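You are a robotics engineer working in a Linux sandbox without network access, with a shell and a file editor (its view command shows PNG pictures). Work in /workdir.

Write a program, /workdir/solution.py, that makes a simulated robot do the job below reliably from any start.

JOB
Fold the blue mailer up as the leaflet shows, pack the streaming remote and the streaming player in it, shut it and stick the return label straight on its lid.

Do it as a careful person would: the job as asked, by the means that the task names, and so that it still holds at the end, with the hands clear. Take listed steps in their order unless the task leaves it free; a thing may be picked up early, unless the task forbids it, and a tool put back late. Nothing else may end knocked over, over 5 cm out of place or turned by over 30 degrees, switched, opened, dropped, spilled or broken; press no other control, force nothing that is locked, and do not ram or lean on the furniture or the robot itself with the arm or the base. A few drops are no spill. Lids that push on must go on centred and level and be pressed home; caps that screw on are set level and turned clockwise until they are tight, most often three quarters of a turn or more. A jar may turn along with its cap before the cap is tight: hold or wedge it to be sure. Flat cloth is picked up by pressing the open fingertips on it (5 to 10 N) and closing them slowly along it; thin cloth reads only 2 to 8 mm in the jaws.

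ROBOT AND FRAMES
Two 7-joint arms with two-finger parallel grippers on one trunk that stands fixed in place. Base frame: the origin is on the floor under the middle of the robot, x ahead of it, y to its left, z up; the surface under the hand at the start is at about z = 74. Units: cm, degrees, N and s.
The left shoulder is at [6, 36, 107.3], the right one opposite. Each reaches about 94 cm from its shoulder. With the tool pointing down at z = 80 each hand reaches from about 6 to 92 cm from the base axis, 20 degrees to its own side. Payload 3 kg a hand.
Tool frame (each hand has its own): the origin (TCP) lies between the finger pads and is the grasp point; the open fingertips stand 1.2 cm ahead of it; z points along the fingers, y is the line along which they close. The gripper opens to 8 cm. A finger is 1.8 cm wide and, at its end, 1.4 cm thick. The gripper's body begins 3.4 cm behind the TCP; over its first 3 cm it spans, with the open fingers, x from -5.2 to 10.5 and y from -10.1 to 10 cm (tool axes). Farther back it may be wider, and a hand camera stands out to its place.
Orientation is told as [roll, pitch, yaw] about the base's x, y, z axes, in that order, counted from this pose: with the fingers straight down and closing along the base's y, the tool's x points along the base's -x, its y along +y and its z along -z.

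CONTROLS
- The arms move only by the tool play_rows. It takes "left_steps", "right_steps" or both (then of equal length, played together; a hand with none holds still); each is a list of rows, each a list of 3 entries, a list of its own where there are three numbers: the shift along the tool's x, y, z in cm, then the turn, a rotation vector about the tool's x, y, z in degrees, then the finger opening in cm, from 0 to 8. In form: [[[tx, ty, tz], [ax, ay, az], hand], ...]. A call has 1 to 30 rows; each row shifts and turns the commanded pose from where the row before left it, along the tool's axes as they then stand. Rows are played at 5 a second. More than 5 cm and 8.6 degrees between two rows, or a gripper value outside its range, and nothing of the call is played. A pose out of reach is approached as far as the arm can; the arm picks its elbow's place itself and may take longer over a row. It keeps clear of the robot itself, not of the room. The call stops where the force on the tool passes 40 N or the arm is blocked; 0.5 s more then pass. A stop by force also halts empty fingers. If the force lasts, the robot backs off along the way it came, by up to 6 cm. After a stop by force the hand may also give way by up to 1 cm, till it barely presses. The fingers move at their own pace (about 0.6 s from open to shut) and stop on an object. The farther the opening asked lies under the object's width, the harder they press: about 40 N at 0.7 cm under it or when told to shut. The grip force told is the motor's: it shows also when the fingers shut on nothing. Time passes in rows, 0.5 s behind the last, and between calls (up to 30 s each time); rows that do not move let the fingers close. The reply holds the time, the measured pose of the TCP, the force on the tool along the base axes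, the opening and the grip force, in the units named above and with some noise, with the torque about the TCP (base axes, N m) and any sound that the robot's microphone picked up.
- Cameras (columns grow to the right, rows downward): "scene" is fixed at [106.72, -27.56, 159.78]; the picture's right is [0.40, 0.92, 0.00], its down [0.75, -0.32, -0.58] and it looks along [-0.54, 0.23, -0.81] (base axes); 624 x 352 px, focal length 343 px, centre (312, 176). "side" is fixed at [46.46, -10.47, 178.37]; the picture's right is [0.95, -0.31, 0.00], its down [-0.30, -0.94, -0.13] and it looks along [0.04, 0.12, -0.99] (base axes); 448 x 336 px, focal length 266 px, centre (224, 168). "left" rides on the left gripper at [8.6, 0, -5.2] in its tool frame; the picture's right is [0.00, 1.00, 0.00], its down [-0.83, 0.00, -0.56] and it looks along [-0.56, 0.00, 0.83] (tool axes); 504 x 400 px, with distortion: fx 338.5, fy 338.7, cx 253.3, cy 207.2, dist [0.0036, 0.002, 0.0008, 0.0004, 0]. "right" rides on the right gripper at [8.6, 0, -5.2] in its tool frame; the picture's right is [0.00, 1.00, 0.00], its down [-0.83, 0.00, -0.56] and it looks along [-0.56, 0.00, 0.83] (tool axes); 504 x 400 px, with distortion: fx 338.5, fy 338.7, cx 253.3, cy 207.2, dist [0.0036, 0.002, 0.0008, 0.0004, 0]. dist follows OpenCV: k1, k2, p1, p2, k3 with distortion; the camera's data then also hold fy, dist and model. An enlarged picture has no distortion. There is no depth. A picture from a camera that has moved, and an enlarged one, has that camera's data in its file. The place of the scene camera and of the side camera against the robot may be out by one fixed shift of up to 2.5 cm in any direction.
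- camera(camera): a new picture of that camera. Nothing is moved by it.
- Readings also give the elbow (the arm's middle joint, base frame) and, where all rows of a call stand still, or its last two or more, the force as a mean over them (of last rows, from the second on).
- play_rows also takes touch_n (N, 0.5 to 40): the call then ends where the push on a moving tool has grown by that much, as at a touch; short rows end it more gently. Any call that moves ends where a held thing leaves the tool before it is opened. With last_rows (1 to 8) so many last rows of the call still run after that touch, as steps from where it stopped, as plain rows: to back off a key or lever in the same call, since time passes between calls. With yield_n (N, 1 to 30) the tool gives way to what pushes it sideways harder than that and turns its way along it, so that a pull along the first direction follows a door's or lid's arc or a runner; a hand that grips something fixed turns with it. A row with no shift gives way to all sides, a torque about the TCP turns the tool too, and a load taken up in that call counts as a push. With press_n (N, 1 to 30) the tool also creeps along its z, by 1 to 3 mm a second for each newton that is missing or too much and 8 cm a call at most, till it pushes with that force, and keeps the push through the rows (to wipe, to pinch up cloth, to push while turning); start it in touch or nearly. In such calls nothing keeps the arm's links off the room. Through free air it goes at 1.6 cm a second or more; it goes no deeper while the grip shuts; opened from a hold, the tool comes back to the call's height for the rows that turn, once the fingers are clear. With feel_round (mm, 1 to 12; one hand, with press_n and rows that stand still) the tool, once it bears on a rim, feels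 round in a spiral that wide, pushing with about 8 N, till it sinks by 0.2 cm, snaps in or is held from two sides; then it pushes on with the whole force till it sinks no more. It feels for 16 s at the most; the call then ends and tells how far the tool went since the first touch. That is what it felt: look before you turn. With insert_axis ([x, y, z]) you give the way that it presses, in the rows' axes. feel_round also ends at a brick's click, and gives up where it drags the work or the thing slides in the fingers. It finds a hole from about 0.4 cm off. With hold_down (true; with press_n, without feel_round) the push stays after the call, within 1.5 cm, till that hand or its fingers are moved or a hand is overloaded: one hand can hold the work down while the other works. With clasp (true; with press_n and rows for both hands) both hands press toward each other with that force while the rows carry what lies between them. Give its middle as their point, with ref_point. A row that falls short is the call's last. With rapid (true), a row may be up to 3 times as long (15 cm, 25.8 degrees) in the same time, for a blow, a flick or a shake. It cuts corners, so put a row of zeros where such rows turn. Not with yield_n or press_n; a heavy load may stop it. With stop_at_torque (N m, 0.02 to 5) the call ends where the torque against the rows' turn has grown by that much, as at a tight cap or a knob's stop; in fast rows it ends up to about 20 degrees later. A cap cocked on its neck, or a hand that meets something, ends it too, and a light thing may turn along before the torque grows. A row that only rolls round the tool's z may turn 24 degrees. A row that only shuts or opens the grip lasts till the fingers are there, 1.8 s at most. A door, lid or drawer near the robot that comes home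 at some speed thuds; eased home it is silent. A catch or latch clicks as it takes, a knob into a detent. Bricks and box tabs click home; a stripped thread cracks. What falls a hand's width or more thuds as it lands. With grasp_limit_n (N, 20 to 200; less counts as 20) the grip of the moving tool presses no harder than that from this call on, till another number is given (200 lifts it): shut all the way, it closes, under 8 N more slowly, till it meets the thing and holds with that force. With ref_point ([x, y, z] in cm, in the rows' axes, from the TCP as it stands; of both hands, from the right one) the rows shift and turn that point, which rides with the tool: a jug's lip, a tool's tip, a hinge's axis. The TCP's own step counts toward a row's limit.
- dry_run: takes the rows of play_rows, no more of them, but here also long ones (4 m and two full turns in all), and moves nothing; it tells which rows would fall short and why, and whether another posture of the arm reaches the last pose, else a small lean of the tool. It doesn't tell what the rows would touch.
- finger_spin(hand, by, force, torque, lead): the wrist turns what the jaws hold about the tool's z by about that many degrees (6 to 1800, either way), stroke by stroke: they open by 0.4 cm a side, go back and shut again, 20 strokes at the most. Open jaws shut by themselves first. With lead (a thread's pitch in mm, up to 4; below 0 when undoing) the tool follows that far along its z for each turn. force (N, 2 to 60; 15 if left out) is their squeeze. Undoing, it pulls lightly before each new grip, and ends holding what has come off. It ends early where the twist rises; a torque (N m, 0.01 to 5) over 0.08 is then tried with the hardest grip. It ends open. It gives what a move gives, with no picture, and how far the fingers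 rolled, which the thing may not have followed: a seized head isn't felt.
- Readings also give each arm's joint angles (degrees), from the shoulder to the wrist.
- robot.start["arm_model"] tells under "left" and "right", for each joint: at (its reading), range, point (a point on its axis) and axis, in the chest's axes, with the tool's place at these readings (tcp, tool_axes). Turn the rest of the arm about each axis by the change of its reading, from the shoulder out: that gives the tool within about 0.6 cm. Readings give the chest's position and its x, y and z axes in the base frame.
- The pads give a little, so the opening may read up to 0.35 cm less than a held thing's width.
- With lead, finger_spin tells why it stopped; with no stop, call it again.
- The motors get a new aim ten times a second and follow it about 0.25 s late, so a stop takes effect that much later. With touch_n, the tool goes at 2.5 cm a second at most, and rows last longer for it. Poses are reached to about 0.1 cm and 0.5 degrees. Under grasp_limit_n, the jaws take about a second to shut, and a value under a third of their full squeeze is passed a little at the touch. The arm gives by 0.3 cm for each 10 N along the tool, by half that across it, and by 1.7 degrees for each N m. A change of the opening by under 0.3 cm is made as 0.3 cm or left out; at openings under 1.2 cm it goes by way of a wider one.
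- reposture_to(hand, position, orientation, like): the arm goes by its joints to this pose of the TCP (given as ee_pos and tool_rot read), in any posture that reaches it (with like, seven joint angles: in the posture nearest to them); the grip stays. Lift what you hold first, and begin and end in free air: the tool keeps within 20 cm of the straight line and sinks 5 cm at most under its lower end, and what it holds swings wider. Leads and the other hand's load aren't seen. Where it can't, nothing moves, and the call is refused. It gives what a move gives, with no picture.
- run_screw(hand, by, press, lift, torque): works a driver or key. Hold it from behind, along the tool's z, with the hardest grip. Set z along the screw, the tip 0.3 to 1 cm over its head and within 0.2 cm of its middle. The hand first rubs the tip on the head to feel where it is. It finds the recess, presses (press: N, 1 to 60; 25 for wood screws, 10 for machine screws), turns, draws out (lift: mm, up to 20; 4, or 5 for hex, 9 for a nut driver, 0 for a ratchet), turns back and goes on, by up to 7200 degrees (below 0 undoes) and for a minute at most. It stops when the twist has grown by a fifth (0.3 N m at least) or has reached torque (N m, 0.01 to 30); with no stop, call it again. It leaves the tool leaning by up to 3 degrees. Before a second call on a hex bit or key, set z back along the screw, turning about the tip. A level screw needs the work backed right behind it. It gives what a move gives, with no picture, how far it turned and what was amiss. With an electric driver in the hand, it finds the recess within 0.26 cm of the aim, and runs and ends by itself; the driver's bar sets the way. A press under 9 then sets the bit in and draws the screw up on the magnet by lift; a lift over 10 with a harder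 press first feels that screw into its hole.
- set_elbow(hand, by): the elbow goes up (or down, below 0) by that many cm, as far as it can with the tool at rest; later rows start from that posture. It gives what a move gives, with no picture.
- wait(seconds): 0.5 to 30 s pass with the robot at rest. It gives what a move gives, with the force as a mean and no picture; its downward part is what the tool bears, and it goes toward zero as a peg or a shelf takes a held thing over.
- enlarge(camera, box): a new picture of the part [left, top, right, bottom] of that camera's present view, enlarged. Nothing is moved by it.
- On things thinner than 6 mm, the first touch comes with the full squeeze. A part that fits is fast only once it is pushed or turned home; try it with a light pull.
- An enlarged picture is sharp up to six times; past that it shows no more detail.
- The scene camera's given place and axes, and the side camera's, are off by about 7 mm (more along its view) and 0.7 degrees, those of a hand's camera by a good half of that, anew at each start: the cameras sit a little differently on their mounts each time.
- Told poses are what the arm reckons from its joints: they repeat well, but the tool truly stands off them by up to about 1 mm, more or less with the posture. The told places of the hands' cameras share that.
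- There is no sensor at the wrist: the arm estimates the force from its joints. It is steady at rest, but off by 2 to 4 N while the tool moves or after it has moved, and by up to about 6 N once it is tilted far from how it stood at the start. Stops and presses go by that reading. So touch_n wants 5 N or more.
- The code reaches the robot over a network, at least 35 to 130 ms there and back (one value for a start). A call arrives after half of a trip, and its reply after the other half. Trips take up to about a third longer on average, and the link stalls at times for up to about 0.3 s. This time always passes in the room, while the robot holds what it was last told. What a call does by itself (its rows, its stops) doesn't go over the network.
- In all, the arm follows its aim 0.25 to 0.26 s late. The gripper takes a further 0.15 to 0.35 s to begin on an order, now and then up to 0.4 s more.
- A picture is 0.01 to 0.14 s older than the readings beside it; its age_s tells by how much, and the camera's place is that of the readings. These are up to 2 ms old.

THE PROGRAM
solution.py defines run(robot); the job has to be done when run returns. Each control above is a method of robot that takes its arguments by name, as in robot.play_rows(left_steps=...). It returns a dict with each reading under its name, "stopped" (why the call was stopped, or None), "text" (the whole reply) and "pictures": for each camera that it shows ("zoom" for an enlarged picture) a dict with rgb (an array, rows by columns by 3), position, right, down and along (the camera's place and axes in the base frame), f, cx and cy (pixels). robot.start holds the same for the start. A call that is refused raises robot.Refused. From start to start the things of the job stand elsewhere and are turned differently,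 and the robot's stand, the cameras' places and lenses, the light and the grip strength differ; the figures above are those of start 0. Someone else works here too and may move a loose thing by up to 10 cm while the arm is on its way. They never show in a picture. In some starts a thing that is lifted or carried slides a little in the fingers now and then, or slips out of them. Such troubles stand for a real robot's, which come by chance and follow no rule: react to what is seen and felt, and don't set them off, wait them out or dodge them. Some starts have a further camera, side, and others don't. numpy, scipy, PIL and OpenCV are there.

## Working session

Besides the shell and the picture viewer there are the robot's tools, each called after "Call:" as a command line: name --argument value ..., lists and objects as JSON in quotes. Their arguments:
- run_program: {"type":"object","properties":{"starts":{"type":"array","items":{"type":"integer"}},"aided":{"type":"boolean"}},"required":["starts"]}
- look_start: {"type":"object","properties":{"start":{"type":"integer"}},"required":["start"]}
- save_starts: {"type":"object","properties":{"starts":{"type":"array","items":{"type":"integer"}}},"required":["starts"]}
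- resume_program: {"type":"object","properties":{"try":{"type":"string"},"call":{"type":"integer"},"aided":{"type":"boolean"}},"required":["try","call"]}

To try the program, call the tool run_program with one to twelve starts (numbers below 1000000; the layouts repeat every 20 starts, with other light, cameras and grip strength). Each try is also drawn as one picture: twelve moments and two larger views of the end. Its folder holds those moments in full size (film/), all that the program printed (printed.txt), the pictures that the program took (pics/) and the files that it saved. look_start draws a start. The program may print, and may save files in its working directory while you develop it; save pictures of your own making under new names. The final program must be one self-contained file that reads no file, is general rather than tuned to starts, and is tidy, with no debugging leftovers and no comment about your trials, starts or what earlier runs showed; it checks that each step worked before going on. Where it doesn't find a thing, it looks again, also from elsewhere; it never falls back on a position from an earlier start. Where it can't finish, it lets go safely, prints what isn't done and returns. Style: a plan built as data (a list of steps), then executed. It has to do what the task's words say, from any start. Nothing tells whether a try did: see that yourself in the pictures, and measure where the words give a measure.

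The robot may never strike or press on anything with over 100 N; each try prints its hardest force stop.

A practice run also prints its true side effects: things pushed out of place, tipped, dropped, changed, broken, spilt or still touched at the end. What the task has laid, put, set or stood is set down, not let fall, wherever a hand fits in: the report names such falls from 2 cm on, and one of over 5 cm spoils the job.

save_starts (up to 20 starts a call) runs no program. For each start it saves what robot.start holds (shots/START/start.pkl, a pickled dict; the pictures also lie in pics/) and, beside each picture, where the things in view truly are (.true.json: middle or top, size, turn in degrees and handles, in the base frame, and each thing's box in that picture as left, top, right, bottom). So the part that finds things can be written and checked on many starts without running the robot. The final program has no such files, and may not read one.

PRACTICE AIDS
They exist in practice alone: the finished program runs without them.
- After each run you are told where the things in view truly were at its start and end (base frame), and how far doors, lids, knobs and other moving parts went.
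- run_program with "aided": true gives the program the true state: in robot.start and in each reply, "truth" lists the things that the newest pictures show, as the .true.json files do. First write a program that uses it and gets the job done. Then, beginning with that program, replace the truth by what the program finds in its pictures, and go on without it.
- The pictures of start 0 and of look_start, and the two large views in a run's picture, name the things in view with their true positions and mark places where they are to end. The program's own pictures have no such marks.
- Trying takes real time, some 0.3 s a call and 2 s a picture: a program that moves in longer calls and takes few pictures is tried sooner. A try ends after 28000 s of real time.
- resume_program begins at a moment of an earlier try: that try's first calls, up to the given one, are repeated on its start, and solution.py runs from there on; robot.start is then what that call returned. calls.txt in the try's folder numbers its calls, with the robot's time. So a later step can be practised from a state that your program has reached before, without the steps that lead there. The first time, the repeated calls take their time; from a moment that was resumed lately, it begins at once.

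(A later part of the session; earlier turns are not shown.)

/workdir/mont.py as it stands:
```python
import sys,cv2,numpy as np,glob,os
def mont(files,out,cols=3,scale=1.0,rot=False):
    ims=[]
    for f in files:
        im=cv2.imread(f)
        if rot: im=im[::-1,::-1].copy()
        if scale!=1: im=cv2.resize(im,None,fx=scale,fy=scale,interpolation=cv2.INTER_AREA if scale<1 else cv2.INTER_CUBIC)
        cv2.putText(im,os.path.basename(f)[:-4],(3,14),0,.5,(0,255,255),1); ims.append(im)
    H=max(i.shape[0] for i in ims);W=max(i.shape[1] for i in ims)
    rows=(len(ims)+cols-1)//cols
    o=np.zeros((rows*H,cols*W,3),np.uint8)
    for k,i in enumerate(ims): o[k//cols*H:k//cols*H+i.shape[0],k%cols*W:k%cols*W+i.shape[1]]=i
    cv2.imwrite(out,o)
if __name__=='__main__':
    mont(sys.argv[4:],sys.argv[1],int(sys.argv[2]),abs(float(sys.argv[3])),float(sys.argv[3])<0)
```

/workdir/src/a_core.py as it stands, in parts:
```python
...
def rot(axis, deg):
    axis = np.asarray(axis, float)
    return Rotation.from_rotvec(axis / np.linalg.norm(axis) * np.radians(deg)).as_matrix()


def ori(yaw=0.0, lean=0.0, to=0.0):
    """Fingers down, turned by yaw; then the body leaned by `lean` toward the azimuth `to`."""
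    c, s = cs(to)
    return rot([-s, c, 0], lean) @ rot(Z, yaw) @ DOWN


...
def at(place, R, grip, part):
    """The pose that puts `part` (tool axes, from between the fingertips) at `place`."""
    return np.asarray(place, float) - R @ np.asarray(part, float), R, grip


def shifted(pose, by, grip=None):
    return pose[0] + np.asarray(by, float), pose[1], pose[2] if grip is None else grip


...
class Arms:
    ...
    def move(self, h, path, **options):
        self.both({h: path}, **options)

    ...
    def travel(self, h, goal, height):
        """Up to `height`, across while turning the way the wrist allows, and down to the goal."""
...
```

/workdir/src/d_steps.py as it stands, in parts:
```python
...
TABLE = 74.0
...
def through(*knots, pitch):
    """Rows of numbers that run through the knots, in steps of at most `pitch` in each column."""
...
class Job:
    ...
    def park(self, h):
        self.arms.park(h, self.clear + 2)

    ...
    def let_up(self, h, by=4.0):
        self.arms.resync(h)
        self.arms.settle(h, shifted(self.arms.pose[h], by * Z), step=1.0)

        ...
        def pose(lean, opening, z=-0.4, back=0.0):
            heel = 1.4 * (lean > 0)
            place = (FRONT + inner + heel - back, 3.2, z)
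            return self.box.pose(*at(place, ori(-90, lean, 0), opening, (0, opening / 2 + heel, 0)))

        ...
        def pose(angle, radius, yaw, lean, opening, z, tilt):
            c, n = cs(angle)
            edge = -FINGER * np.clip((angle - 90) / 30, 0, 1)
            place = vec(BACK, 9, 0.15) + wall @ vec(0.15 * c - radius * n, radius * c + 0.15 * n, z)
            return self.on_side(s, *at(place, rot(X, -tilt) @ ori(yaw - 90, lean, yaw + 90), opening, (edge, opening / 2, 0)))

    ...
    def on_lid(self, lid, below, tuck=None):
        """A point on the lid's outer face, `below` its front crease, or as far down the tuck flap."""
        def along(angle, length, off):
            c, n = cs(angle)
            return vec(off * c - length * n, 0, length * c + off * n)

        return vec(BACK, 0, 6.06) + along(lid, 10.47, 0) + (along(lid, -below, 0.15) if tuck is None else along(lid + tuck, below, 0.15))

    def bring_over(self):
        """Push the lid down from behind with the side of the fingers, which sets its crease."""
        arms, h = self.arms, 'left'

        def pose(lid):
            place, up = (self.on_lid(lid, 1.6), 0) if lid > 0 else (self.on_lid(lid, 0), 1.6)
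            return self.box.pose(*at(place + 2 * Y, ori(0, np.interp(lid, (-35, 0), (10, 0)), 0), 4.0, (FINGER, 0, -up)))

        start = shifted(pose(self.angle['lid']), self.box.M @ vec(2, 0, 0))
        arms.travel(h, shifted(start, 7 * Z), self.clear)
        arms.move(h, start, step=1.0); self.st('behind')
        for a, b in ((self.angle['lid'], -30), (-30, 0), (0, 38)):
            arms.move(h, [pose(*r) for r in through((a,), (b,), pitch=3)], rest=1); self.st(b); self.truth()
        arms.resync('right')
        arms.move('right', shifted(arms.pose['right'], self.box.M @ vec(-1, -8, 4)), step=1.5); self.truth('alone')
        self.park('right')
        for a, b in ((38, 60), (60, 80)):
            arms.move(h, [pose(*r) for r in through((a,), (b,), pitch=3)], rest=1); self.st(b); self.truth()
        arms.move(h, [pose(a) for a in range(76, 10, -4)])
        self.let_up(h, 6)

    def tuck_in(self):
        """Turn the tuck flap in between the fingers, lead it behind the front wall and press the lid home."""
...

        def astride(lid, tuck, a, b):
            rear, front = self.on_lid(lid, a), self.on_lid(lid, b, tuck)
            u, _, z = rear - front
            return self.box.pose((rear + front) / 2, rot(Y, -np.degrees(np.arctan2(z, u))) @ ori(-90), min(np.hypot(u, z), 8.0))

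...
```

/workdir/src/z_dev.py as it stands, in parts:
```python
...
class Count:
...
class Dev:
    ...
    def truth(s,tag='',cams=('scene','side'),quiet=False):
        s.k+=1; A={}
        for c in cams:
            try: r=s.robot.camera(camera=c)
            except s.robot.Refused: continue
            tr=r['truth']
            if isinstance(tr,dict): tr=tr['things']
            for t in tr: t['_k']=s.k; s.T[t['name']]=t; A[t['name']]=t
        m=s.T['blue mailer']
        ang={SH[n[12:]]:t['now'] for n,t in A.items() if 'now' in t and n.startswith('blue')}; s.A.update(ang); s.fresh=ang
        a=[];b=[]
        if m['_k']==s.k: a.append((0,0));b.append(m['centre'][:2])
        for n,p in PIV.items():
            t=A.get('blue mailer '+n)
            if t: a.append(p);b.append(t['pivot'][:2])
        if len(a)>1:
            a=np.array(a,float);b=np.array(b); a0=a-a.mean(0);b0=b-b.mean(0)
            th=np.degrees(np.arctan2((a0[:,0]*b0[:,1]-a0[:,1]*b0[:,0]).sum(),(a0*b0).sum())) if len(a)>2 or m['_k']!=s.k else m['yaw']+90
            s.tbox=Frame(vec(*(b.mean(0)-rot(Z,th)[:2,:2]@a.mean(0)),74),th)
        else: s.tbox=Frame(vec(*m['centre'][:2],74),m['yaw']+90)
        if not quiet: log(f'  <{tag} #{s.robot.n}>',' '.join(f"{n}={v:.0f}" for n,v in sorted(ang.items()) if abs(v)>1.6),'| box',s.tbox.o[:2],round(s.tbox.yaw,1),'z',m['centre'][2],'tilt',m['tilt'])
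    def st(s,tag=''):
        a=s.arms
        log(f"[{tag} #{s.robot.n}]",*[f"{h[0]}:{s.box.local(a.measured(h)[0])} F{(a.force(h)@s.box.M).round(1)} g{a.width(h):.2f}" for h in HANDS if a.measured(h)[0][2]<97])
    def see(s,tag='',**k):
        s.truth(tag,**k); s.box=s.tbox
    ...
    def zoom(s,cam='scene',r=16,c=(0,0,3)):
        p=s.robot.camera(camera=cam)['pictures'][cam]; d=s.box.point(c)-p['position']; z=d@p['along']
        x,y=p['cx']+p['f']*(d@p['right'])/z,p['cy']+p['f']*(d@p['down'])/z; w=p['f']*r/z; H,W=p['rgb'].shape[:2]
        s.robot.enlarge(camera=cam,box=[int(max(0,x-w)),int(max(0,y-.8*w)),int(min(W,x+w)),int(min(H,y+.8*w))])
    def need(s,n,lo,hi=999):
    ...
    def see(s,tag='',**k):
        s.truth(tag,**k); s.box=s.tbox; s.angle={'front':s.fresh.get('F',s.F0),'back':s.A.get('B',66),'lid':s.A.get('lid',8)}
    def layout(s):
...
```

Call:
resume_program --try "065_start12" --call 504 --aided true

```text
start 12: the program ran to its end; ended at 893 s after 66 calls; force stops 0; side effects: none; picture: runs/066_start12/film.png
truly, at the start (base frame, cm): blue mailer middle [55.3, -5.3, 74.1], turned -87.0 degrees; streaming remote middle [47.3, 25.4, 74.8], turned -68.0 degrees; blue mailer inside top [55.7, -5.3, 74.3], turned -87.0 degrees; streaming player middle [65.1, 24.0, 74.8], turned -109.0 degrees; return label middle [59.4, -44.0, 81.5], turned -78.0 degrees; blue mailer right inner wall middle [56.2, -24.1, 74.1], turned to 0.0 degrees (shut 90.0, open 0.0); blue mailer right wall top middle [56.1, -20.9, 74.1], turned to 0.0 degrees (shut 90.0, open 0.0); blue mailer right outer wall middle [55.9, -17.6, 74.1], turned to -0.0 degrees (shut 90.0, open 0.0); blue mailer right front ear middle [47.7, -17.1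, 74.1], turned to -0.0 degrees (shut 90.0, open 0.0); blue mailer right back ear middle [64.1, -16.3, 74.1], turned to 0.0 degrees (shut 90.0, open 0.0); label feeder middle [63.4, -43.1, 77.7], turned -78.0 degrees; blue mailer front wall middle [47.0, -5.8, 74.1], turned to 0.0 degrees (shut 90.0, open 0.0); blue mailer right lid wing middle [72.4, -14.8, 74.1], turned to 0.0 degrees (shut 90.0, open 0.0); blue mailer left inner wall middle [54.3, 13.5, 74.1], turned to 0.0 degrees (shut 90.0, open 0.0); blue mailer back wall middle [63.6, -4.9, 74.1], turned to -0.0 degrees (shut 90.0, open 0.0); blue mailer left wall top middle [54.5, 10.2, 74.1], turned to 0.0 degrees (shut 90.0, open 0.0)
truly, at the end (base frame, cm): blue mailer middle [56.5, -2.8, 74.1], turned -92.0 degrees; return label middle [59.4, -44.0, 81.5], turned -78.0 degrees; label feeder middle [63.4, -43.1, 77.7], turned -78.0 degrees; bottom letter boxes door middle [69.7, -70.6, 107.0], turned to 0.0 degrees (shut 0.0, open 105.0); network plug middle [71.6, -53.8, 74.6], turned 90.0 degrees; blue mailer right lid wing middle [56.3, -10.9, 82.4], turned to 91.5 degrees (shut 90.0, open 0.0); teal t-shirt middle [78.0, 43.3, 78.1], its own corners (two of the hem, then the upper outer ends) [[84.4, 43.3, 74.6], [78.3, 43.1, 74.6], [74.5, 52.7, 74.6], [83.0, 35.2, 74.6]], the middle of its top edge [70.4, 46.2, 75.1], 18% lying open; blue mailer right wall top middle [56.2, -11.8, 80.1], turned to 85.7 degrees (shut 90.0, open 0.0); network plug middle [71.6, -58.2, 74.6], turned 90.0 degrees; blue mailer right outer wall middle [56.2, -12.1, 77.1], turned to 89.5 degrees (shut 90.0, open 0.0)
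truly, parts that move: blue mailer right inner wall turns from 90 (shut) to 0 (open) degrees: 0 at the start, 0 to 93.7 on the way, 93.6 at the end; blue mailer right wall top turns from 90 (shut) to 0 (open) degrees: 0 at the start, 0 to 85.7 on the way, 85.7 at the end; blue mailer right outer wall turns from 90 (shut) to 0 (open) degrees: -0 at the start, -0 to 89.9 on the way, 89.5 at the end; blue mailer right front ear turns from 90 (shut) to 0 (open) degrees: -0 at the start, -0 to -0 on the way, -0 at the end; blue mailer right back ear turns from 90 (shut) to 0 (open) degrees: 0 at the start, 0 to 0 on the way, 0 at the end; blue mailer front wall turns from 90 (shut) to 0 (open) degrees: 0 at the start, 0 to 90.5 on the way, 90.5 at the end; blue mailer right lid wing turns from 90 (shut) to 0 (open) degrees: 0 at the start, 0 to 91.5 on the way, 91.5 at the end; blue mailer left inner wall turns from 90 (shut) to 0 (open) degrees: 0 at the start, 0 to 97.2 on the way, 97.2 at the end
```

```bash
cd /workdir && ./lg 200
```

```text
/workdir/runs/066_start12
  <start #2> B=89 F=89 LBE=90 LI=97 LO=90 LT=82 RI=94 RO=90 RT=86 RW=92 lid=-54 | box [55.7 -2.8] -1.2 z 74.1 tilt 0
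[behind #4] l:[16.63  2.   10.29] F[ 1.6 -0.9  1.2] g3.96 r:[-3.79 -8.67  6.84] F[-3.   0.5 14. ] g0.00
[-30 #5] l:[11.4   1.95 13.3 ] F[ 2.2 -0.1  0.2] g3.96 r:[-3.78 -8.71  6.85] F[-3.7  1.9 13.5] g0.00
  < #7> B=90 F=89 LBE=90 LI=97 LT=82 LW=93 RO=90 RT=86 RW=92 lid=-31 tuck=59 | box [55.7  -2.79] -1.2 z 74.1 tilt 0
[0 #8] l:[ 6.48  1.96 14.92] F[ 2.2 -0.4  1.5] g3.96 r:[-3.78 -8.69  6.84] F[-4.2  1.2 14.2] g0.00
  < #10> B=91 F=89 LBE=90 LI=97 LT=82 LW=93 RO=90 RT=86 RW=92 lid=-2 tuck=59 | box [55.7  -2.79] -1.2 z 74.1 tilt 0
[38 #11] l:[ 1.03  1.94 13.17] F[ 2.8 -0.4  0.6] g3.96 r:[-3.77 -8.68  6.84] F[-4.   1.4 14.1] g0.00
  < #13> B=91 F=89 LBE=90 LI=97 LO=90 LT=82 LW=93 RO=90 RT=86 RW=92 lid=36 tuck=59 | box [55.7 -2.8] -1.2 z 74.1 tilt 0
  <alone #16> B=91 F=89 LBE=90 LI=97 LO=90 LT=82 LW=93 RO=90 RT=86 RW=92 lid=35 tuck=59 | box [55.7 -2.8] -1.2 z 74.1 tilt 0
    swing@18 r [-10 -25  -1 144   0  60 -11] 
[60 #20] l:[-1.18  1.88 10.66] F[ 1.5 -0.1  0.7] g3.96
  < #22> B=91 F=90 LBE=90 LI=97 LO=90 LT=82 LW=93 RO=90 RT=86 RW=92 lid=57 tuck=59 | box [55.6 -2.8] -1.2 z 74.1 tilt 0
[80 #23] l:[-2.33  1.92  7.79] F[ 1.1 -0.6  0.9] g3.94
  < #25> B=91 F=90 LBE=90 LI=97 LO=90 LT=82 LW=93 RO=90 RT=86 RW=92 lid=78 tuck=59 | box [55.48 -2.8 ] -1.0 z 74.1 tilt 0
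    swing@29 l [-10 -25  -1 144   0  60 -11] 
  <over #32> RO=90 RT=86 RW=92 | box [55.43 -2.79] -1.0 z 74.1 tilt 0
[on #36] l:[-3.05  0.07 10.71] F[ 1.3 -0.8  2.1] g7.96
  < #38> B=90 F=90 LBE=90 LI=97 LO=90 LT=82 LW=93 RO=90 RT=86 RW=92 lid=50 tuck=57 | box [56.28 -2.78] -1.0 z 74.1 tilt 0
[(47, 85, 4, 4.3) #39] l:[-2.39  0.03 10.54] F[-0.1  1.1  1.6] g6.38
  < #41> B=91 F=90 LBE=90 LI=97 LO=90 LT=82 LW=93 RO=90 RT=86 RW=92 lid=50 tuck=74 | box [56.1  -2.78] -1.2 z 74.1 tilt 0
[(52, 113, 4, 3.6) #42] l:[-1.82  0.02  9.65] F[-0.1 -0.2  1.3] g4.51
  < #44> B=91 F=90 LBE=90 LI=97 LO=90 LT=82 LW=93 RO=90 RT=86 RW=92 lid=60 tuck=76 | box [57.48 -2.8 ] -1.0 z 74.1 tilt 0
[(62, 114, 4, 3.0) #45] l:[-2.26  0.05  8.64] F[-1.7  1.3  2.1] g4.20
  < #47> B=91 F=90 LBE=90 LI=97 LO=90 LT=82 LW=93 RO=90 RT=86 RW=92 lid=68 tuck=67 | box [57.68 -2.8 ] -1.0 z 74.1 tilt 0
[(70, 112, 4, 2.4) #48] l:[-2.59  0.05  7.87] F[0.1 0.4 1.4] g4.22
  < #50> B=91 F=90 LBE=90 LI=97 LO=90 LT=82 LW=93 RO=90 RT=86 RW=92 lid=73 tuck=60 | box [57.6 -2.8] -1.2 z 74.1 tilt 0
[opened #53] l:[-4.15  0.02  8.43] F[ 1.7 -0.9  1.4] g6.97
  < #55> B=91 F=90 LBE=90 LI=97 LO=90 LT=82 LW=93 RI=94 RO=90 RT=86 RW=92 lid=72 tuck=60 | box [56.72 -2.84] -2.0 z 74.1 tilt 0
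[shut #56] l:[-4.51  0.04  6.53] F[-1.3 -0.5 10.2] g6.93
  < #58> B=91 F=90 LBE=90 LI=97 LO=90 LT=82 LW=93 RI=94 RO=90 RT=86 RW=92 lid=86 tuck=45 | box [56.7  -2.82] -1.9 z 74.1 tilt 0
    swing@61 l [-11 -24  -1 144   0  61 -11] 
  <end #64> RO=90 RT=86 RW=92 | box [56.51 -2.79] -2.0 z 74.1 tilt 0
```

```bash
cd /workdir && python3 - <<'EOF'
s=open('src/d_steps.py').read()
old=s[s.index("        def astride(lid, tuck, a, b):\n            rear, front = self.on_lid"):]
new='''        def astride(lid, tuck, b, up, slack=0.0):
            """The rear finger on the lid, and the tuck flap, `b` from its crease, lying `up` the front finger."""
            rear = self.on_lid(lid, 3.0)
            u, _, z = rear - self.on_lid(lid, b, tuck)
            pitch, opening = np.arctan2(z, u) + np.arcsin(up / np.hypot(u, z)), min(np.sqrt(u * u + z * z - up * up) + slack, 8.0)
            return self.box.pose(*at(rear, rot(Y, -np.degrees(pitch)) @ ori(-90), opening, (0, opening / 2, 0)))

        def pressing(lid, pitch=0.0, opening=7.0):
            return self.box.pose(*at(self.on_lid(lid, 3), rot(Y, -pitch) @ ori(-90), opening, (0, opening / 2, 0)))

        rest = self.angle['tuck']
        above = astride(self.angle['lid'] - 4, rest, 5.3, 0.9, 1.0)
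        arms.travel(h, shifted(above, -4 * above[1][:, 2]), self.clear)
        arms.move(h, [astride(a, rest, 5.3, 0.9, 1.0) for a, in through((self.angle['lid'] - 4,), (50,), pitch=3)], step=0.6, rest=1); self.st('on'); self.truth()
        knots = (50, rest, 5.3, 0.9), (50, 85, 5.3, 0.9), (50, 112, 5.3, 0.9), (55, 112, 5.3, 0), (62, 112, 4.1, 0), (70, 110, 2.8, 0)
        for a, b in zip(knots, knots[1:]):
            arms.move(h, [astride(*r) for r in through(a, b, pitch=(1.5, 3, 1, 1))], rest=1); self.st(b); self.truth()
        self.zoom()
        arms.move(h, pressing(70, 5, 6), step=0.5, turn=3, rest=1); self.st('opened'); self.truth()
        arms.move(h, [pressing(a, -5, 6) for a in range(70, 93, 2)], rest=2); self.st('shut'); self.truth()
        self.let_up(h, 6)
'''
s=s.replace(old,new)
open('src/d_steps.py','w').write(s)
s=open('src/z_dev.py').read()
s=s.replace('''            try: r=s.robot.camera(camera=c)
            except s.robot.Refused: continue
''','''            try: r=s.robot.camera(camera=c) if c!='zoom' else s.zoom()
            except s.robot.Refused: continue
''').replace("        s.robot.enlarge(camera=cam,box=[int(max(0,x-w))","        return s.robot.enlarge(camera=cam,box=[int(max(0,x-w))")
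s=s.replace("'lid':s.A.get('lid',8)}","'lid':s.A.get('lid',8),'tuck':s.A.get('tuck',59)}")
open('src/z_dev.py','w').write(s)
EOF
cat > src/y_run.py <<'EOF'


def run(robot):
    robot=Count(robot)
    J=type('J',(Job,Dev),{})(robot); arms=J.arms
    J.see('start'); J.edge=36; J.clear=TABLE+20; J.see('z',cams=('scene','side','zoom'))
    J.tuck_in(); J.park('left'); J.see('end',cams=('scene','side','zoom'))
EOF
./mk
```

```text
(no output)
```

Call:
resume_program --try "066_start12" --call 534 --aided true

```text
start 12: the program ran to its end; ended at 897 s after 42 calls; force stops 0; side effects: none; picture: runs/067_start12/film.png
truly, at the start (base frame, cm): blue mailer middle [55.3, -5.3, 74.1], turned -87.0 degrees; streaming remote middle [47.3, 25.4, 74.8], turned -68.0 degrees; blue mailer inside top [55.7, -5.3, 74.3], turned -87.0 degrees; streaming player middle [65.1, 24.0, 74.8], turned -109.0 degrees; return label middle [59.4, -44.0, 81.5], turned -78.0 degrees; blue mailer right inner wall middle [56.2, -24.1, 74.1], turned to 0.0 degrees (shut 90.0, open 0.0); blue mailer right wall top middle [56.1, -20.9, 74.1], turned to 0.0 degrees (shut 90.0, open 0.0); blue mailer right outer wall middle [55.9, -17.6, 74.1], turned to -0.0 degrees (shut 90.0, open 0.0); blue mailer right front ear middle [47.7, -17.1, 74.1], turned to -0.0 degrees (shut 90.0, open 0.0); blue mailer right back ear middle [64.1, -16.3, 74.1], turned to 0.0 degrees (shut 90.0, open 0.0); label feeder middle [63.4, -43.1, 77.7], turned -78.0 degrees; blue mailer front wall middle [47.0, -5.8, 74.1], turned to 0.0 degrees (shut 90.0, open 0.0); blue mailer right lid wing middle [72.4, -14.8, 74.1], turned to 0.0 degrees (shut 90.0, open 0.0); blue mailer left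 inner wall middle [54.3, 13.5, 74.1], turned to 0.0 degrees (shut 90.0, open 0.0); blue mailer back wall middle [63.6, -4.9, 74.1], turned to -0.0 degrees (shut 90.0, open 0.0); blue mailer left wall top middle [54.5, 10.2, 74.1], turned to 0.0 degrees (shut 90.0, open 0.0)
truly, at the end (base frame, cm): blue mailer middle [58.4, -2.9, 74.1], turned -92.0 degrees; return label middle [59.4, -44.0, 81.5], turned -78.0 degrees; label feeder middle [63.4, -43.1, 77.7], turned -78.0 degrees; bottom letter boxes door middle [69.7, -70.6, 107.0], turned to 0.0 degrees (shut 0.0, open 105.0); network plug middle [71.6, -53.8, 74.6], turned 90.0 degrees; blue mailer right lid wing middle [58.2, -11.0, 82.3], turned to 91.5 degrees (shut 90.0, open 0.0); teal t-shirt middle [78.0, 43.3, 78.1], its own corners (two of the hem, then the upper outer ends) [[84.4, 43.3, 74.6], [78.3, 43.1, 74.6], [74.5, 52.7, 74.6], [83.0, 35.2, 74.6]], the middle of its top edge [70.4, 46.2, 75.1], 18% lying open; network plug middle [71.6, -58.2, 74.6], turned 90.0 degrees; blue mailer right wall top middle [58.2, -11.9, 80.1], turned to 85.7 degrees (shut 90.0, open 0.0)
truly, parts that move: blue mailer right inner wall turns from 90 (shut) to 0 (open) degrees: 0 at the start, 0 to 93.7 on the way, 93.6 at the end; blue mailer right wall top turns from 90 (shut) to 0 (open) degrees: 0 at the start, 0 to 85.7 on the way, 85.7 at the end; blue mailer right outer wall turns from 90 (shut) to 0 (open) degrees: -0 at the start, -0 to 89.9 on the way, 89.5 at the end; blue mailer right front ear turns from 90 (shut) to 0 (open) degrees: -0 at the start, -0 to -0 on the way, -0 at the end; blue mailer right back ear turns from 90 (shut) to 0 (open) degrees: 0 at the start, 0 to 0 on the way, 0 at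 the end; blue mailer front wall turns from 90 (shut) to 0 (open) degrees: 0 at the start, 0 to 89.6 on the way, 89.6 at the end; blue mailer right lid wing turns from 90 (shut) to 0 (open) degrees: 0 at the start, 0 to 91.5 on the way, 91.5 at the end; blue mailer left inner wall turns from 90 (shut) to 0 (open) degrees: 0 at the start, 0 to 97.2 on the way, 97.2 at the end
```

```bash
cd /workdir && ./lg 200; python3 mont.py v/a.png 3 1.0 $(ls -d runs/* | tail -1)/pics/*zoom.png
```

```text
/workdir/runs/067_start12
  <start #2> RO=90 RT=86 RW=92 | box [55.43 -2.79] -1.0 z 74.1 tilt 0
  <z #6> RO=90 RT=86 RW=92 | box [55.43 -2.79] -1.0 z 74.1 tilt 0
[on #8] l:[-4.21 -0.1  10.65] F[ 1.  -0.4  0.8] g7.96
  < #10> B=91 F=90 LBE=90 LI=97 LO=90 LT=82 LW=93 RO=90 RT=86 RW=92 lid=48 tuck=59 | box [55.38 -2.8 ] -1.0 z 74.1 tilt 0
[(50, 85, 5.3, 0.9) #11] l:[-3.22 -0.04  9.69] F[-1.2  0.4  2.1] g6.49
  < #13> B=91 F=90 LBE=90 LI=97 LO=90 LT=82 LW=93 RO=90 RT=86 RW=92 lid=49 tuck=81 | box [55.4  -2.74] -1.1 z 74.1 tilt 0
[(50, 112, 5.3, 0.9) #14] l:[-1.99 -0.02  9.09] F[-1.1 -0.9  1. ] g5.28
  < #16> B=91 F=90 LBE=90 LI=97 LO=90 LT=82 LW=93 RO=90 RT=86 RW=92 lid=49 tuck=106 | box [55.5  -2.72] -1.2 z 74.1 tilt 0
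[(55, 112, 5.3, 0) #17] l:[-2.49 -0.06  8.9 ] F[-1.3 -2.3  2.5] g5.59
  < #19> B=91 F=90 LBE=90 LI=97 LO=90 LT=82 LW=93 RO=90 RT=86 RW=92 lid=51 tuck=99 | box [55.5  -2.72] -1.2 z 74.1 tilt 0
[(62, 112, 4.1, 0) #20] l:[-2.52 -0.09  8.96] F[-0.5  0.2 10.1] g5.54
  < #22> B=91 F=90 LBE=90 LI=97 LO=90 LT=82 LW=93 RO=90 RT=86 RW=92 lid=50 tuck=99 | box [55.48 -2.78] -1.0 z 74.1 tilt 0
[(70, 110, 2.8, 0) #23] l:[-2.89 -0.13  8.55] F[-3.8  2.  13.1] g6.20
  < #25> B=90 F=90 LBE=90 LI=97 LO=90 LT=82 LW=93 RO=90 RT=86 RW=92 lid=59 tuck=85 | box [55.5 -2.8] -0.7 z 74.4 tilt 3
[opened #28] l:[-4.42 -0.16  9.08] F[-1.   0.3 10. ] g7.77
  < #30> B=90 F=90 LBE=90 LI=97 LO=90 LT=82 LW=93 RI=94 RO=90 RT=86 RW=92 lid=68 tuck=37 | box [55.66 -2.84] -0.8 z 74.5 tilt 4
  STOP@31 stopped in row 3 (left hand): the held thing left the tool; the commanded pose is now the measured one
[shut #32] l:[-5.01 -0.06  6.7 ] F[ 0.1  0.6 11. ] g5.92
  < #34> B=91 F=90 LBE=90 LI=97 LO=90 LT=82 LW=93 RI=94 RO=90 RT=86 RW=92 lid=88 tuck=13 | box [58.48 -2.88] -1.6 z 74.1 tilt 0
    swing@37 l [-11 -24   0 144   0  60 -11] 
  <end #42> RT=86 RW=92 | box [58.4 -2.9] -2.0 z 74.1 tilt 0
```

View /workdir/v/a.png

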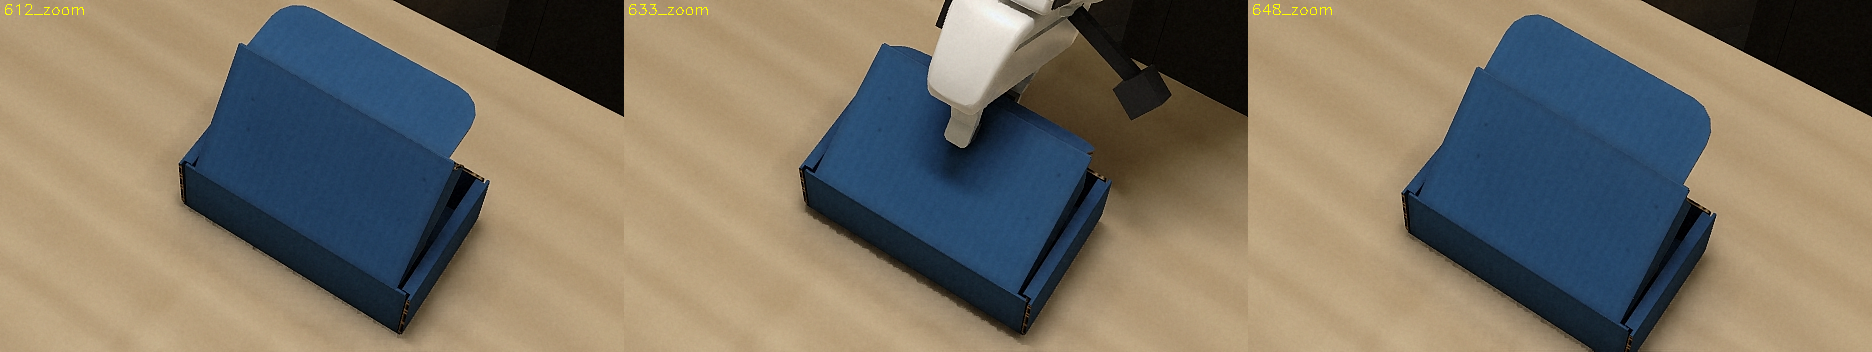

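```bash
cd /workdir && python3 - <<'EOF'
s=open('src/d_steps.py').read()
s=s.replace('''        for a, b in ((38, 60), (60, 80)):
            arms.move(h, [pose(*r) for r in through((a,), (b,), pitch=3)], rest=1); self.st(b); self.truth()
        arms.move(h, [pose(a) for a in range(76, 10, -4)])
''','''        arms.move(h, [pose(*r) for r in through((38,), (56,), pitch=3)], rest=1); self.st(56); self.truth()
        arms.move(h, [pose(a) for a in range(52, 0, -4)])
''')
old=s[s.index("        def astride(lid, tuck, b, up, slack=0.0):"):]
new='''        def pose(lid, pitch, opening):
            return self.box.pose(*at(self.on_lid(lid, 3.3), rot(Y, -pitch) @ ori(-90), opening, (0, opening / 2, 0)))

        def astride(lid, tuck):
            u, _, z = self.on_lid(lid, 3.3) - self.on_lid(lid, 3.3, tuck)
            return pose(lid, np.degrees(np.arctan2(z, u)), np.hypot(u, z))

        rest = self.angle['lid']
        above = pose(rest - 6, -12, 8)
        arms.travel(h, shifted(above, 6 * Z), self.clear)
        arms.move(h, [pose(*r) for r in through((rest - 6, -12, 8), (58, -12, 7), pitch=(3, 3, 1))], step=0.6, rest=1); self.st('on'); self.truth()
        knots = (58, 50), (58, 70), (57, 80), (56, 90), (54, 100), (54, 116), (60, 116), (66, 116)
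        for a, b in zip(knots, knots[1:]):
            arms.move(h, [astride(*r) for r in through(a, b, pitch=(1.5, 3))], rest=1); self.st(b); self.truth()
        self.zoom()
        arms.move(h, [pose(*r) for r in through((66, 34, 3.9), (67, 25, 5.2), (70, 0, 7), pitch=(1, 3, 0.5))], rest=1); self.st('opened'); self.truth()
        arms.move(h, [pose(a, -8, 7) for a in range(70, 93, 2)], rest=2); self.st('shut'); self.truth()
        self.let_up(h, 6); self.truth('left')
'''
s=s.replace(old,new)
open('src/d_steps.py','w').write(s)
EOF
cat > src/y_run.py <<'EOF'


def run(robot):
    robot=Count(robot)
    J=type('J',(Job,Dev),{})(robot); arms=J.arms
    J.see('start'); J.edge=36; J.clear=TABLE+20
    J.angle['lid']=J.A.get('lid',-56); J.bring_over(); J.see('over'); J.park('left'); J.zoom()
    J.tuck_in(); J.park('left'); J.see('end'); J.zoom()
EOF
./mk
```

```text
(no output)
```

Call:
resume_program --try "065_start12" --call 504 --aided true

```text
start 12: the program crashed; ended at 889 s after 62 calls; force stops 1, the hardest at 41 N; side effects: rp box lid is still touched; rp box flap is still touched; picture: runs/068_start12/film.png
truly, at the start (base frame, cm): blue mailer middle [55.3, -5.3, 74.1], turned -87.0 degrees; streaming remote middle [47.3, 25.4, 74.8], turned -68.0 degrees; blue mailer inside top [55.7, -5.3, 74.3], turned -87.0 degrees; streaming player middle [65.1, 24.0, 74.8], turned -109.0 degrees; return label middle [59.4, -44.0, 81.5], turned -78.0 degrees; blue mailer right inner wall middle [56.2, -24.1, 74.1], turned to 0.0 degrees (shut 90.0, open 0.0); blue mailer right wall top middle [56.1, -20.9, 74.1], turned to 0.0 degrees (shut 90.0, open 0.0); blue mailer right outer wall middle [55.9, -17.6, 74.1], turned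 to -0.0 degrees (shut 90.0, open 0.0); blue mailer right front ear middle [47.7, -17.1, 74.1], turned to -0.0 degrees (shut 90.0, open 0.0); blue mailer right back ear middle [64.1, -16.3, 74.1], turned to 0.0 degrees (shut 90.0, open 0.0); label feeder middle [63.4, -43.1, 77.7], turned -78.0 degrees; blue mailer front wall middle [47.0, -5.8, 74.1], turned to 0.0 degrees (shut 90.0, open 0.0); blue mailer right lid wing middle [72.4, -14.8, 74.1], turned to 0.0 degrees (shut 90.0, open 0.0); blue mailer left inner wall middle [54.3, 13.5, 74.1], turned to 0.0 degrees (shut 90.0, open 0.0); blue mailer back wall middle [63.6, -4.9, 74.1], turned to -0.0 degrees (shut 90.0, open 0.0); blue mailer left wall top middle [54.5, 10.2, 74.1], turned to 0.0 degrees (shut 90.0, open 0.0)
truly, at the end (base frame, cm): blue mailer middle [54.9, -3.1, 74.4], turned -90.0 degrees; return label middle [59.4, -44.0, 81.5], turned -78.0 degrees; blue mailer tuck flap middle [50.3, -3.1, 87.1], turned to 48.3 degrees (shut 90.0, open 0.0); blue mailer lid middle [56.7, -3.1, 83.7], turned to 48.1 degrees (shut 90.0, open 0.0); blue mailer front wall middle [49.5, -3.1, 77.5], turned to 89.5 degrees (shut 90.0, open 0.0); blue mailer right lid wing middle [55.1, -11.2, 82.1], turned to 91.5 degrees (shut 90.0, open 0.0); blue mailer left lid wing middle [55.1, 5.0, 82.2], turned to 93.1 degrees (shut 90.0, open 0.0); blue mailer right wall top middle [55.1, -12.1, 80.3], turned to 85.6 degrees (shut 90.0, open 0.0); blue mailer left wall top middle [55.1, 6.0, 80.3], turned to 82.0 degrees (shut 90.0, open 0.0); blue mailer back wall middle [60.3, -3.1, 77.1], turned to 90.3 degrees (shut 90.0, open 0.0); blue mailer right inner wall middle [55.0, -11.7, 77.4], turned to 93.7 degrees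 (shut 90.0, open 0.0); blue mailer left inner wall middle [55.0, 5.6, 77.5], turned to 97.2 degrees (shut 90.0, open 0.0); blue mailer right outer wall middle [55.0, -12.4, 77.3], turned to 89.5 degrees (shut 90.0, open 0.0); blue mailer left outer wall middle [55.0, 6.3, 77.3], turned to 89.6 degrees (shut 90.0, open 0.0); blue mailer left back ear middle [58.0, 6.0, 77.0], turned to 89.5 degrees (shut 90.0, open 0.0); label feeder middle [63.4, -43.1, 77.7], turned -78.0 degrees
truly, parts that move: blue mailer right inner wall turns from 90 (shut) to 0 (open) degrees: 0 at the start, 0 to 93.7 on the way, 93.7 at the end; blue mailer right wall top turns from 90 (shut) to 0 (open) degrees: 0 at the start, 0 to 85.6 on the way, 85.6 at the end; blue mailer right outer wall turns from 90 (shut) to 0 (open) degrees: -0 at the start, -0 to 89.6 on the way, 89.5 at the end; blue mailer right front ear turns from 90 (shut) to 0 (open) degrees: -0 at the start, -0 to -0 on the way, -0 at the end; blue mailer right back ear turns from 90 (shut) to 0 (open) degrees: 0 at the start, 0 to 0 on the way, 0 at the end; blue mailer front wall turns from 90 (shut) to 0 (open) degrees: 0 at the start, 0 to 89.5 on the way, 89.5 at the end; blue mailer right lid wing turns from 90 (shut) to 0 (open) degrees: 0 at the start, 0 to 91.5 on the way, 91.5 at the end; blue mailer left inner wall turns from 90 (shut) to 0 (open) degrees: 0 at the start, 0 to 97.2 on the way, 97.2 at the end
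Traceback (most recent call last):
  File "solution.py", line 734, in run
    J.tuck_in(); J.park('left'); J.see('end'); J.zoom()
    ~~~~~~~~~^^
  File "solution.py", line 652, in tuck_in
    arms.move(h, [pose(a, -8, 7) for a in range(70, 93, 2)], rest=2); self.st('shut'); self.truth()
    ~~~~~~~~~^^^^^^^^^^^^^^^^^^^^^^^^^^^^^^^^^^^^^^^^^^^^^^^^^^^^^^^
  File "solution.py", line 142, in move
    self.both({h: path}, **options)
    ~~~~~~~~~^^^^^^^^^^^^^^^^^^^^^^
  File "solution.py", line 139, in both
    raise Trouble(stopped)
<run_path>.Trouble: stopped in row 7 (left hand): the force on the tool passed its limit at 41 N (the readings are from after the stop); the commanded pose is now the measured one
```

```bash
cd /workdir && ./lg 200 | sed 's/LBE=90 //; s/LI=97 //; s/LO=90 //; s/LT=82 //; s/RO=90 //; s/RT=86 //'; python3 mont.py v/a.png 3 1.0 $(ls -d runs/* | tail -1)/pics/*zoom.png
```

```text
/workdir/runs/068_start12
  <start #2> B=89 F=89 RI=94 RW=92 lid=-54 tuck=59 | box [55.7 -2.8] -1.2 z 74.1 tilt 0
[behind #4] l:[16.64  1.97 10.38] F[ 1.6 -0.8  1.3] g3.96 r:[-3.79 -8.7   6.84] F[-3.5 -0.2 15.1] g0.00
[-30 #5] l:[11.45  1.96 13.36] F[ 2.5 -0.9 -0.1] g3.96 r:[-3.79 -8.7   6.84] F[-3.6 -0.1 15.3] g0.00
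  < #7> B=90 F=89 LW=93 RW=92 lid=-31 tuck=59 | box [55.7 -2.8] -1.2 z 74.1 tilt 0
[0 #8] l:[ 6.48  1.92 15.  ] F[ 1.7 -0.9  1.5] g3.96 r:[-3.78 -8.7   6.84] F[-3.3  0.1 14.5] g0.00
  < #10> B=91 F=89 LW=93 RW=92 lid=-2 tuck=59 | box [55.7 -2.8] -1.2 z 74.1 tilt 0
[38 #11] l:[ 1.   1.9 13.2] F[ 2.6 -0.3  0.6] g3.96 r:[-3.77 -8.7   6.84] F[-3.   0.3 14.3] g0.00
  < #13> B=91 F=89 LW=93 RW=92 lid=36 tuck=59 | box [55.7 -2.8] -1.2 z 74.1 tilt 0
  <alone #16> B=91 F=89 LW=93 RW=92 lid=35 tuck=59 | box [55.7 -2.8] -1.2 z 74.1 tilt 0
    swing@18 r [-11 -24   0 144   0  61 -11] 
[56 #20] l:[-0.86  1.91 11.24] F[ 1.5 -0.4 -0.1] g3.96
  < #22> B=91 F=89 LW=93 RW=92 lid=53 tuck=59 | box [55.58 -2.8 ] -1.0 z 74.1 tilt 0
  <over #26> B=91 F=90 LW=93 RW=92 lid=9 tuck=59 | box [55.48 -2.84] -0.8 z 74.1 tilt 0
    swing@28 l [-11 -24  -1 144   0  61 -11] 
[on #33] l:[-3.69 -0.12 11.9 ] F[-1.5  5.4 22.6] g8.01
  < #35> B=90 F=90 LW=93 RW=92 lid=43 tuck=43 | box [54.9  -2.86] -0.6 z 74.2 tilt 1
[(58, 70) #36] l:[-3.2  -0.17 11.02] F[-2.5  2.7 19.6] g7.24
  < #38> B=90 F=90 LW=93 RW=92 lid=42 tuck=66 | box [54.92 -2.9 ] -0.2 z 74.2 tilt 1
[(57, 80) #39] l:[-2.98 -0.19 10.86] F[-2.4  5.  19.6] g7.00
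  < #41> B=90 F=90 LW=93 RW=92 lid=42 tuck=72 | box [54.98 -2.92] -0.4 z 74.2 tilt 1
[(56, 90) #42] l:[-2.65 -0.18 10.83] F[ 0.2  2.  17.4] g6.64
  < #44> B=90 F=90 LW=93 RW=92 lid=39 tuck=80 | box [54.98 -2.92] -0.4 z 74.1 tilt 0
[(54, 100) #45] l:[-2.38 -0.17 10.82] F[-0.4  3.  15.6] g6.38
  < #47> B=90 F=90 LW=93 RW=92 lid=37 tuck=85 | box [54.98 -2.92] -0.4 z 74.1 tilt 0
[(54, 116) #48] l:[-1.88 -0.2  10.63] F[ 1.   2.5 14.4] g5.79
  < #50> B=91 F=90 LW=93 RW=92 lid=34 tuck=97 | box [54.98 -2.94] -0.4 z 74.1 tilt 0
[(60, 116) #51] l:[-2.31 -0.2   9.92] F[-2.4  1.9 17.7] g5.76
  < #53> B=91 F=90 LW=93 RW=92 lid=40 tuck=97 | box [54.98 -2.94] -0.4 z 74.2 tilt 0
[(66, 116) #54] l:[-2.58 -0.22  9.09] F[-4.9  1.2 18.1] g5.81
  < #56> B=90 F=90 LW=93 RW=92 lid=48 tuck=96 | box [54.98 -2.94] -0.4 z 74.2 tilt 0
[opened #59] l:[-4.48 -0.24  9.89] F[-1.2  4.3 20.9] g8.01
  < #61> B=90 F=90 LW=93 RI=94 RW=92 lid=57 tuck=43 | box [55.08 -2.96] -0.4 z 74.3 tilt 2
  STOP@62 stopped in row 7 (left hand): the force on the tool passed its limit at 41 N (the readings are from after the 
```

View /workdir/v/a.png

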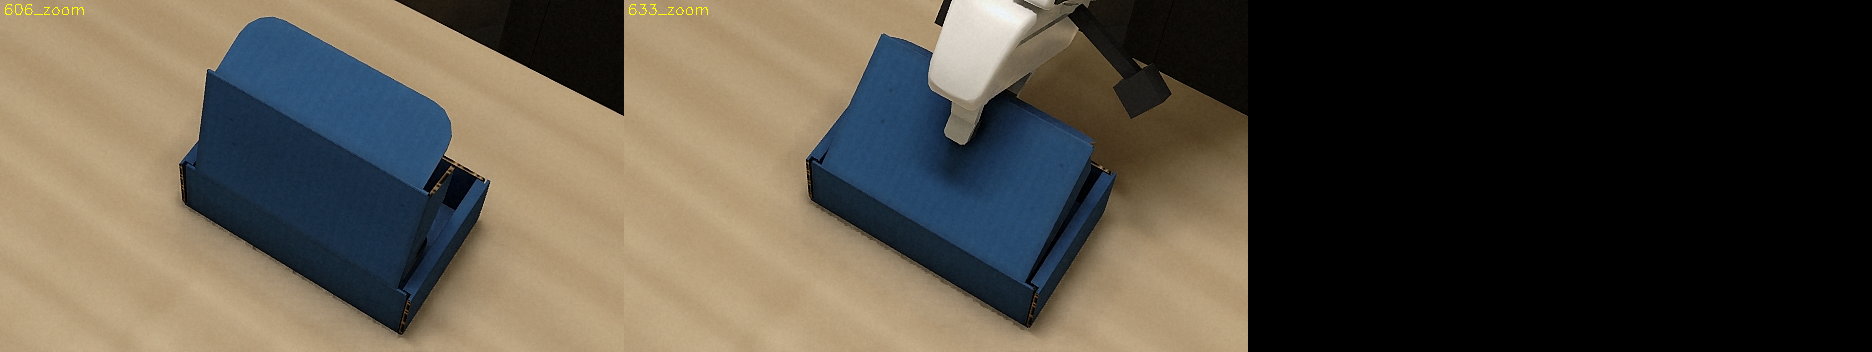

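```bash
cd /workdir && python3 - <<'EOF'
s=open('src/d_steps.py').read()
old=s[s.index("        rest = self.angle['lid']\n        above = pose(rest - 6"):s.index("        for a, b in zip(knots, knots[1:]):\n            arms.move(h, [astride(*r) for r in through(a, b, pitch=(1.5, 3))]")]
new='''        rest = self.angle['lid']
        above = pose(rest - 5, rest - 68, 6.6)
        arms.travel(h, shifted(above, 4 * Z), self.clear)
        arms.move(h, [pose(a, a - 67, 6.3) for a, in through((rest - 5,), (66,), pitch=3)], step=0.6, rest=1); self.st('on'); self.truth()
        knots = (66, 55), (66, 70), (66, 80), (65, 90), (55, 95), (54, 105), (54, 116), (60, 116), (66, 116)
'''
s=s.replace(old,new)
open('src/d_steps.py','w').write(s)
EOF
cat > src/y_run.py <<'EOF'


def run(robot):
    robot=Count(robot)
    J=type('J',(Job,Dev),{})(robot); arms=J.arms
    J.see('start'); J.edge=36; J.clear=TABLE+20; J.angle['lid']=44
    J.tuck_in(); J.park('left'); J.see('end'); J.zoom()
EOF
./mk; cat > lg2 <<'EOF'
#!/bin/bash
/workdir/lg ${1:-200} | sed -E 's/(LBE|RBE|RFE|LFE|LO|RO)=(89|90) //g; s/LI=97 //; s/LT=82 //; s/RT=86 //; s/RI=94 //; s/(LW|RW)=9[123] //g'
EOF
chmod +x lg2
```

```text
(no output)
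```

Call:
resume_program --try "066_start12" --call 534 --aided true

```text
start 12: the program ran to its end; ended at 901 s after 48 calls; force stops 0; side effects: none; picture: runs/069_start12/film.png
truly, at the start (base frame, cm): blue mailer middle [55.3, -5.3, 74.1], turned -87.0 degrees; streaming remote middle [47.3, 25.4, 74.8], turned -68.0 degrees; blue mailer inside top [55.7, -5.3, 74.3], turned -87.0 degrees; streaming player middle [65.1, 24.0, 74.8], turned -109.0 degrees; return label middle [59.4, -44.0, 81.5], turned -78.0 degrees; blue mailer right inner wall middle [56.2, -24.1, 74.1], turned to 0.0 degrees (shut 90.0, open 0.0); blue mailer right wall top middle [56.1, -20.9, 74.1], turned to 0.0 degrees (shut 90.0, open 0.0); blue mailer right outer wall middle [55.9, -17.6, 74.1], turned to -0.0 degrees (shut 90.0, open 0.0); blue mailer right front ear middle [47.7, -17.1, 74.1], turned to -0.0 degrees (shut 90.0, open 0.0); blue mailer right back ear middle [64.1, -16.3, 74.1], turned to 0.0 degrees (shut 90.0, open 0.0); label feeder middle [63.4, -43.1, 77.7], turned -78.0 degrees; blue mailer front wall middle [47.0, -5.8, 74.1], turned to 0.0 degrees (shut 90.0, open 0.0); blue mailer right lid wing middle [72.4, -14.8, 74.1], turned to 0.0 degrees (shut 90.0, open 0.0); blue mailer left inner wall middle [54.3, 13.5, 74.1], turned to 0.0 degrees (shut 90.0, open 0.0); blue mailer back wall middle [63.6, -4.9, 74.1], turned to -0.0 degrees (shut 90.0, open 0.0); blue mailer left wall top middle [54.5, 10.2, 74.1], turned to 0.0 degrees (shut 90.0, open 0.0)
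truly, at the end (base frame, cm): blue mailer middle [57.6, -3.0, 74.1], turned -92.0 degrees; streaming remote middle [57.3, -2.0, 75.1], turned -2.0 degrees; return label middle [59.4, -44.0, 81.5], turned -78.0 degrees; label feeder middle [63.4, -43.1, 77.7], turned -78.0 degrees; bottom letter boxes door middle [69.7, -70.6, 107.0], turned to 0.0 degrees (shut 0.0, open 105.0); network plug middle [71.6, -53.8, 74.6], turned 90.0 degrees; blue mailer right lid wing middle [57.4, -11.1, 82.4], turned to 91.5 degrees (shut 90.0, open 0.0); teal t-shirt middle [78.0, 43.3, 78.1], its own corners (two of the hem, then the upper outer ends) [[84.4, 43.3, 74.6], [78.3, 43.1, 74.6], [74.5, 52.7, 74.6], [83.0, 35.2, 74.6]], the middle of its top edge [70.4, 46.2, 75.1], 18% lying open; blue mailer right wall top middle [57.3, -12.0, 80.1], turned to 85.6 degrees (shut 90.0, open 0.0); network plug middle [71.6, -58.2, 74.6], turned 90.0 degrees
truly, parts that move: blue mailer right inner wall turns from 90 (shut) to 0 (open) degrees: 0 at the start, 0 to 93.7 on the way, 93.7 at the end; blue mailer right wall top turns from 90 (shut) to 0 (open) degrees: 0 at the start, 0 to 85.6 on the way, 85.6 at the end; blue mailer right outer wall turns from 90 (shut) to 0 (open) degrees: -0 at the start, -0 to 89.5 on the way, 89.5 at the end; blue mailer right front ear turns from 90 (shut) to 0 (open) degrees: -0 at the start, -0 to -0 on the way, -0 at the end; blue mailer right back ear turns from 90 (shut) to 0 (open) degrees: 0 at the start, 0 to 0 on the way, 0 at the end; blue mailer front wall turns from 90 (shut) to 0 (open) degrees: 0 at the start, 0 to 90.7 on the way, 90.7 at the end; blue mailer right lid wing turns from 90 (shut) to 0 (open) degrees: 0 at the start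, 0 to 91.5 on the way, 91.5 at the end; blue mailer left inner wall turns from 90 (shut) to 0 (open) degrees: 0 at the start, 0 to 97.2 on the way, 97.2 at the end
```

```bash
cd /workdir && ./lg2; python3 mont.py v/a.png 3 0.8 $(ls -d runs/* | tail -1)/pics/*zoom.png
```

```text
/workdir/runs/069_start12
  <start #2> | box [55.43 -2.79] -1.0 z 74.1 tilt 0
[on #4] l:[-4.25  0.03  9.22] F[ 1.5 -0.9  3.2] g6.23
  < #6> B=91 F=90 lid=63 tuck=59 | box [55.   -2.82] -1.2 z 74.1 tilt 0
[(66, 70) #7] l:[-3.84  0.04  8.64] F[ 0.2 -0.3  0.9] g5.63
  < #9> B=91 lid=65 tuck=70 | box [55.48 -2.8 ] -0.9 z 74.1 tilt 0
[(66, 80) #10] l:[-3.63  0.07  8.43] F[-0.6  0.2  1.3] g5.35
  < #12> B=91 lid=66 tuck=71 | box [56.   -2.81] -0.7 z 74.1 tilt 0
[(65, 90) #13] l:[-3.34  0.07  8.43] F[-0.7 -0.2  1.2] g5.06
  < #15> B=91 lid=67 tuck=72 | box [56.4  -2.78] -0.6 z 74.1 tilt 0
[(55, 95) #16] l:[-2.68  0.04  9.81] F[-0.2 -0.3  1.3] g4.75
  < #18> B=91 F=90 lid=59 tuck=70 | box [56.8  -2.84] -0.6 z 74.1 tilt 0
[(54, 105) #19] l:[-2.32  0.09  9.81] F[ 0.1 -0.2  0.7] g4.18
  < #21> B=91 F=90 lid=60 tuck=71 | box [57.3 -2.8] -0.7 z 74.1 tilt 0
[(54, 116) #22] l:[-2.07 -0.    9.7 ] F[-0.9  0.4  0.9] g3.76
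  < #24> B=91 F=90 lid=62 tuck=71 | box [57.8  -2.86] -0.6 z 74.1 tilt 0
[(60, 116) #25] l:[-2.38  0.04  8.91] F[-1.2 -1.1  1.5] g3.76
  < #27> B=91 lid=66 tuck=68 | box [58.03 -2.8 ] -0.9 z 74.1 tilt 0
[(66, 116) #28] l:[-2.58  0.01  8.08] F[-0.7 -2.3  0.2] g3.76
  < #30> B=91 lid=71 tuck=67 | box [58.18 -2.83] -0.9 z 74.1 tilt 0
[opened #33] l:[-4.72  0.08  8.7 ] F[1.1 0.3 1.7] g7.11
  < #35> B=91 F=90 lid=73 tuck=60 | box [57.88 -2.94] -1.5 z 74.1 tilt 0
[shut #36] l:[-5.1   0.02  7.04] F[-0.6  3.3 12.8] g7.02
  < #38> B=91 F=91 lid=86 tuck=41 | box [57.74 -2.98] -1.6 z 74.1 tilt 0
  <left #41> B=91 F=91 lid=56 tuck=47 | box [57.6  -2.98] -1.8 z 74.1 tilt 0
    swing@43 l [-11 -24   0 144   0  60 -11] 
  <end #46> | box [57.6 -3. ] -2.0 z 74.1 tilt 0
```

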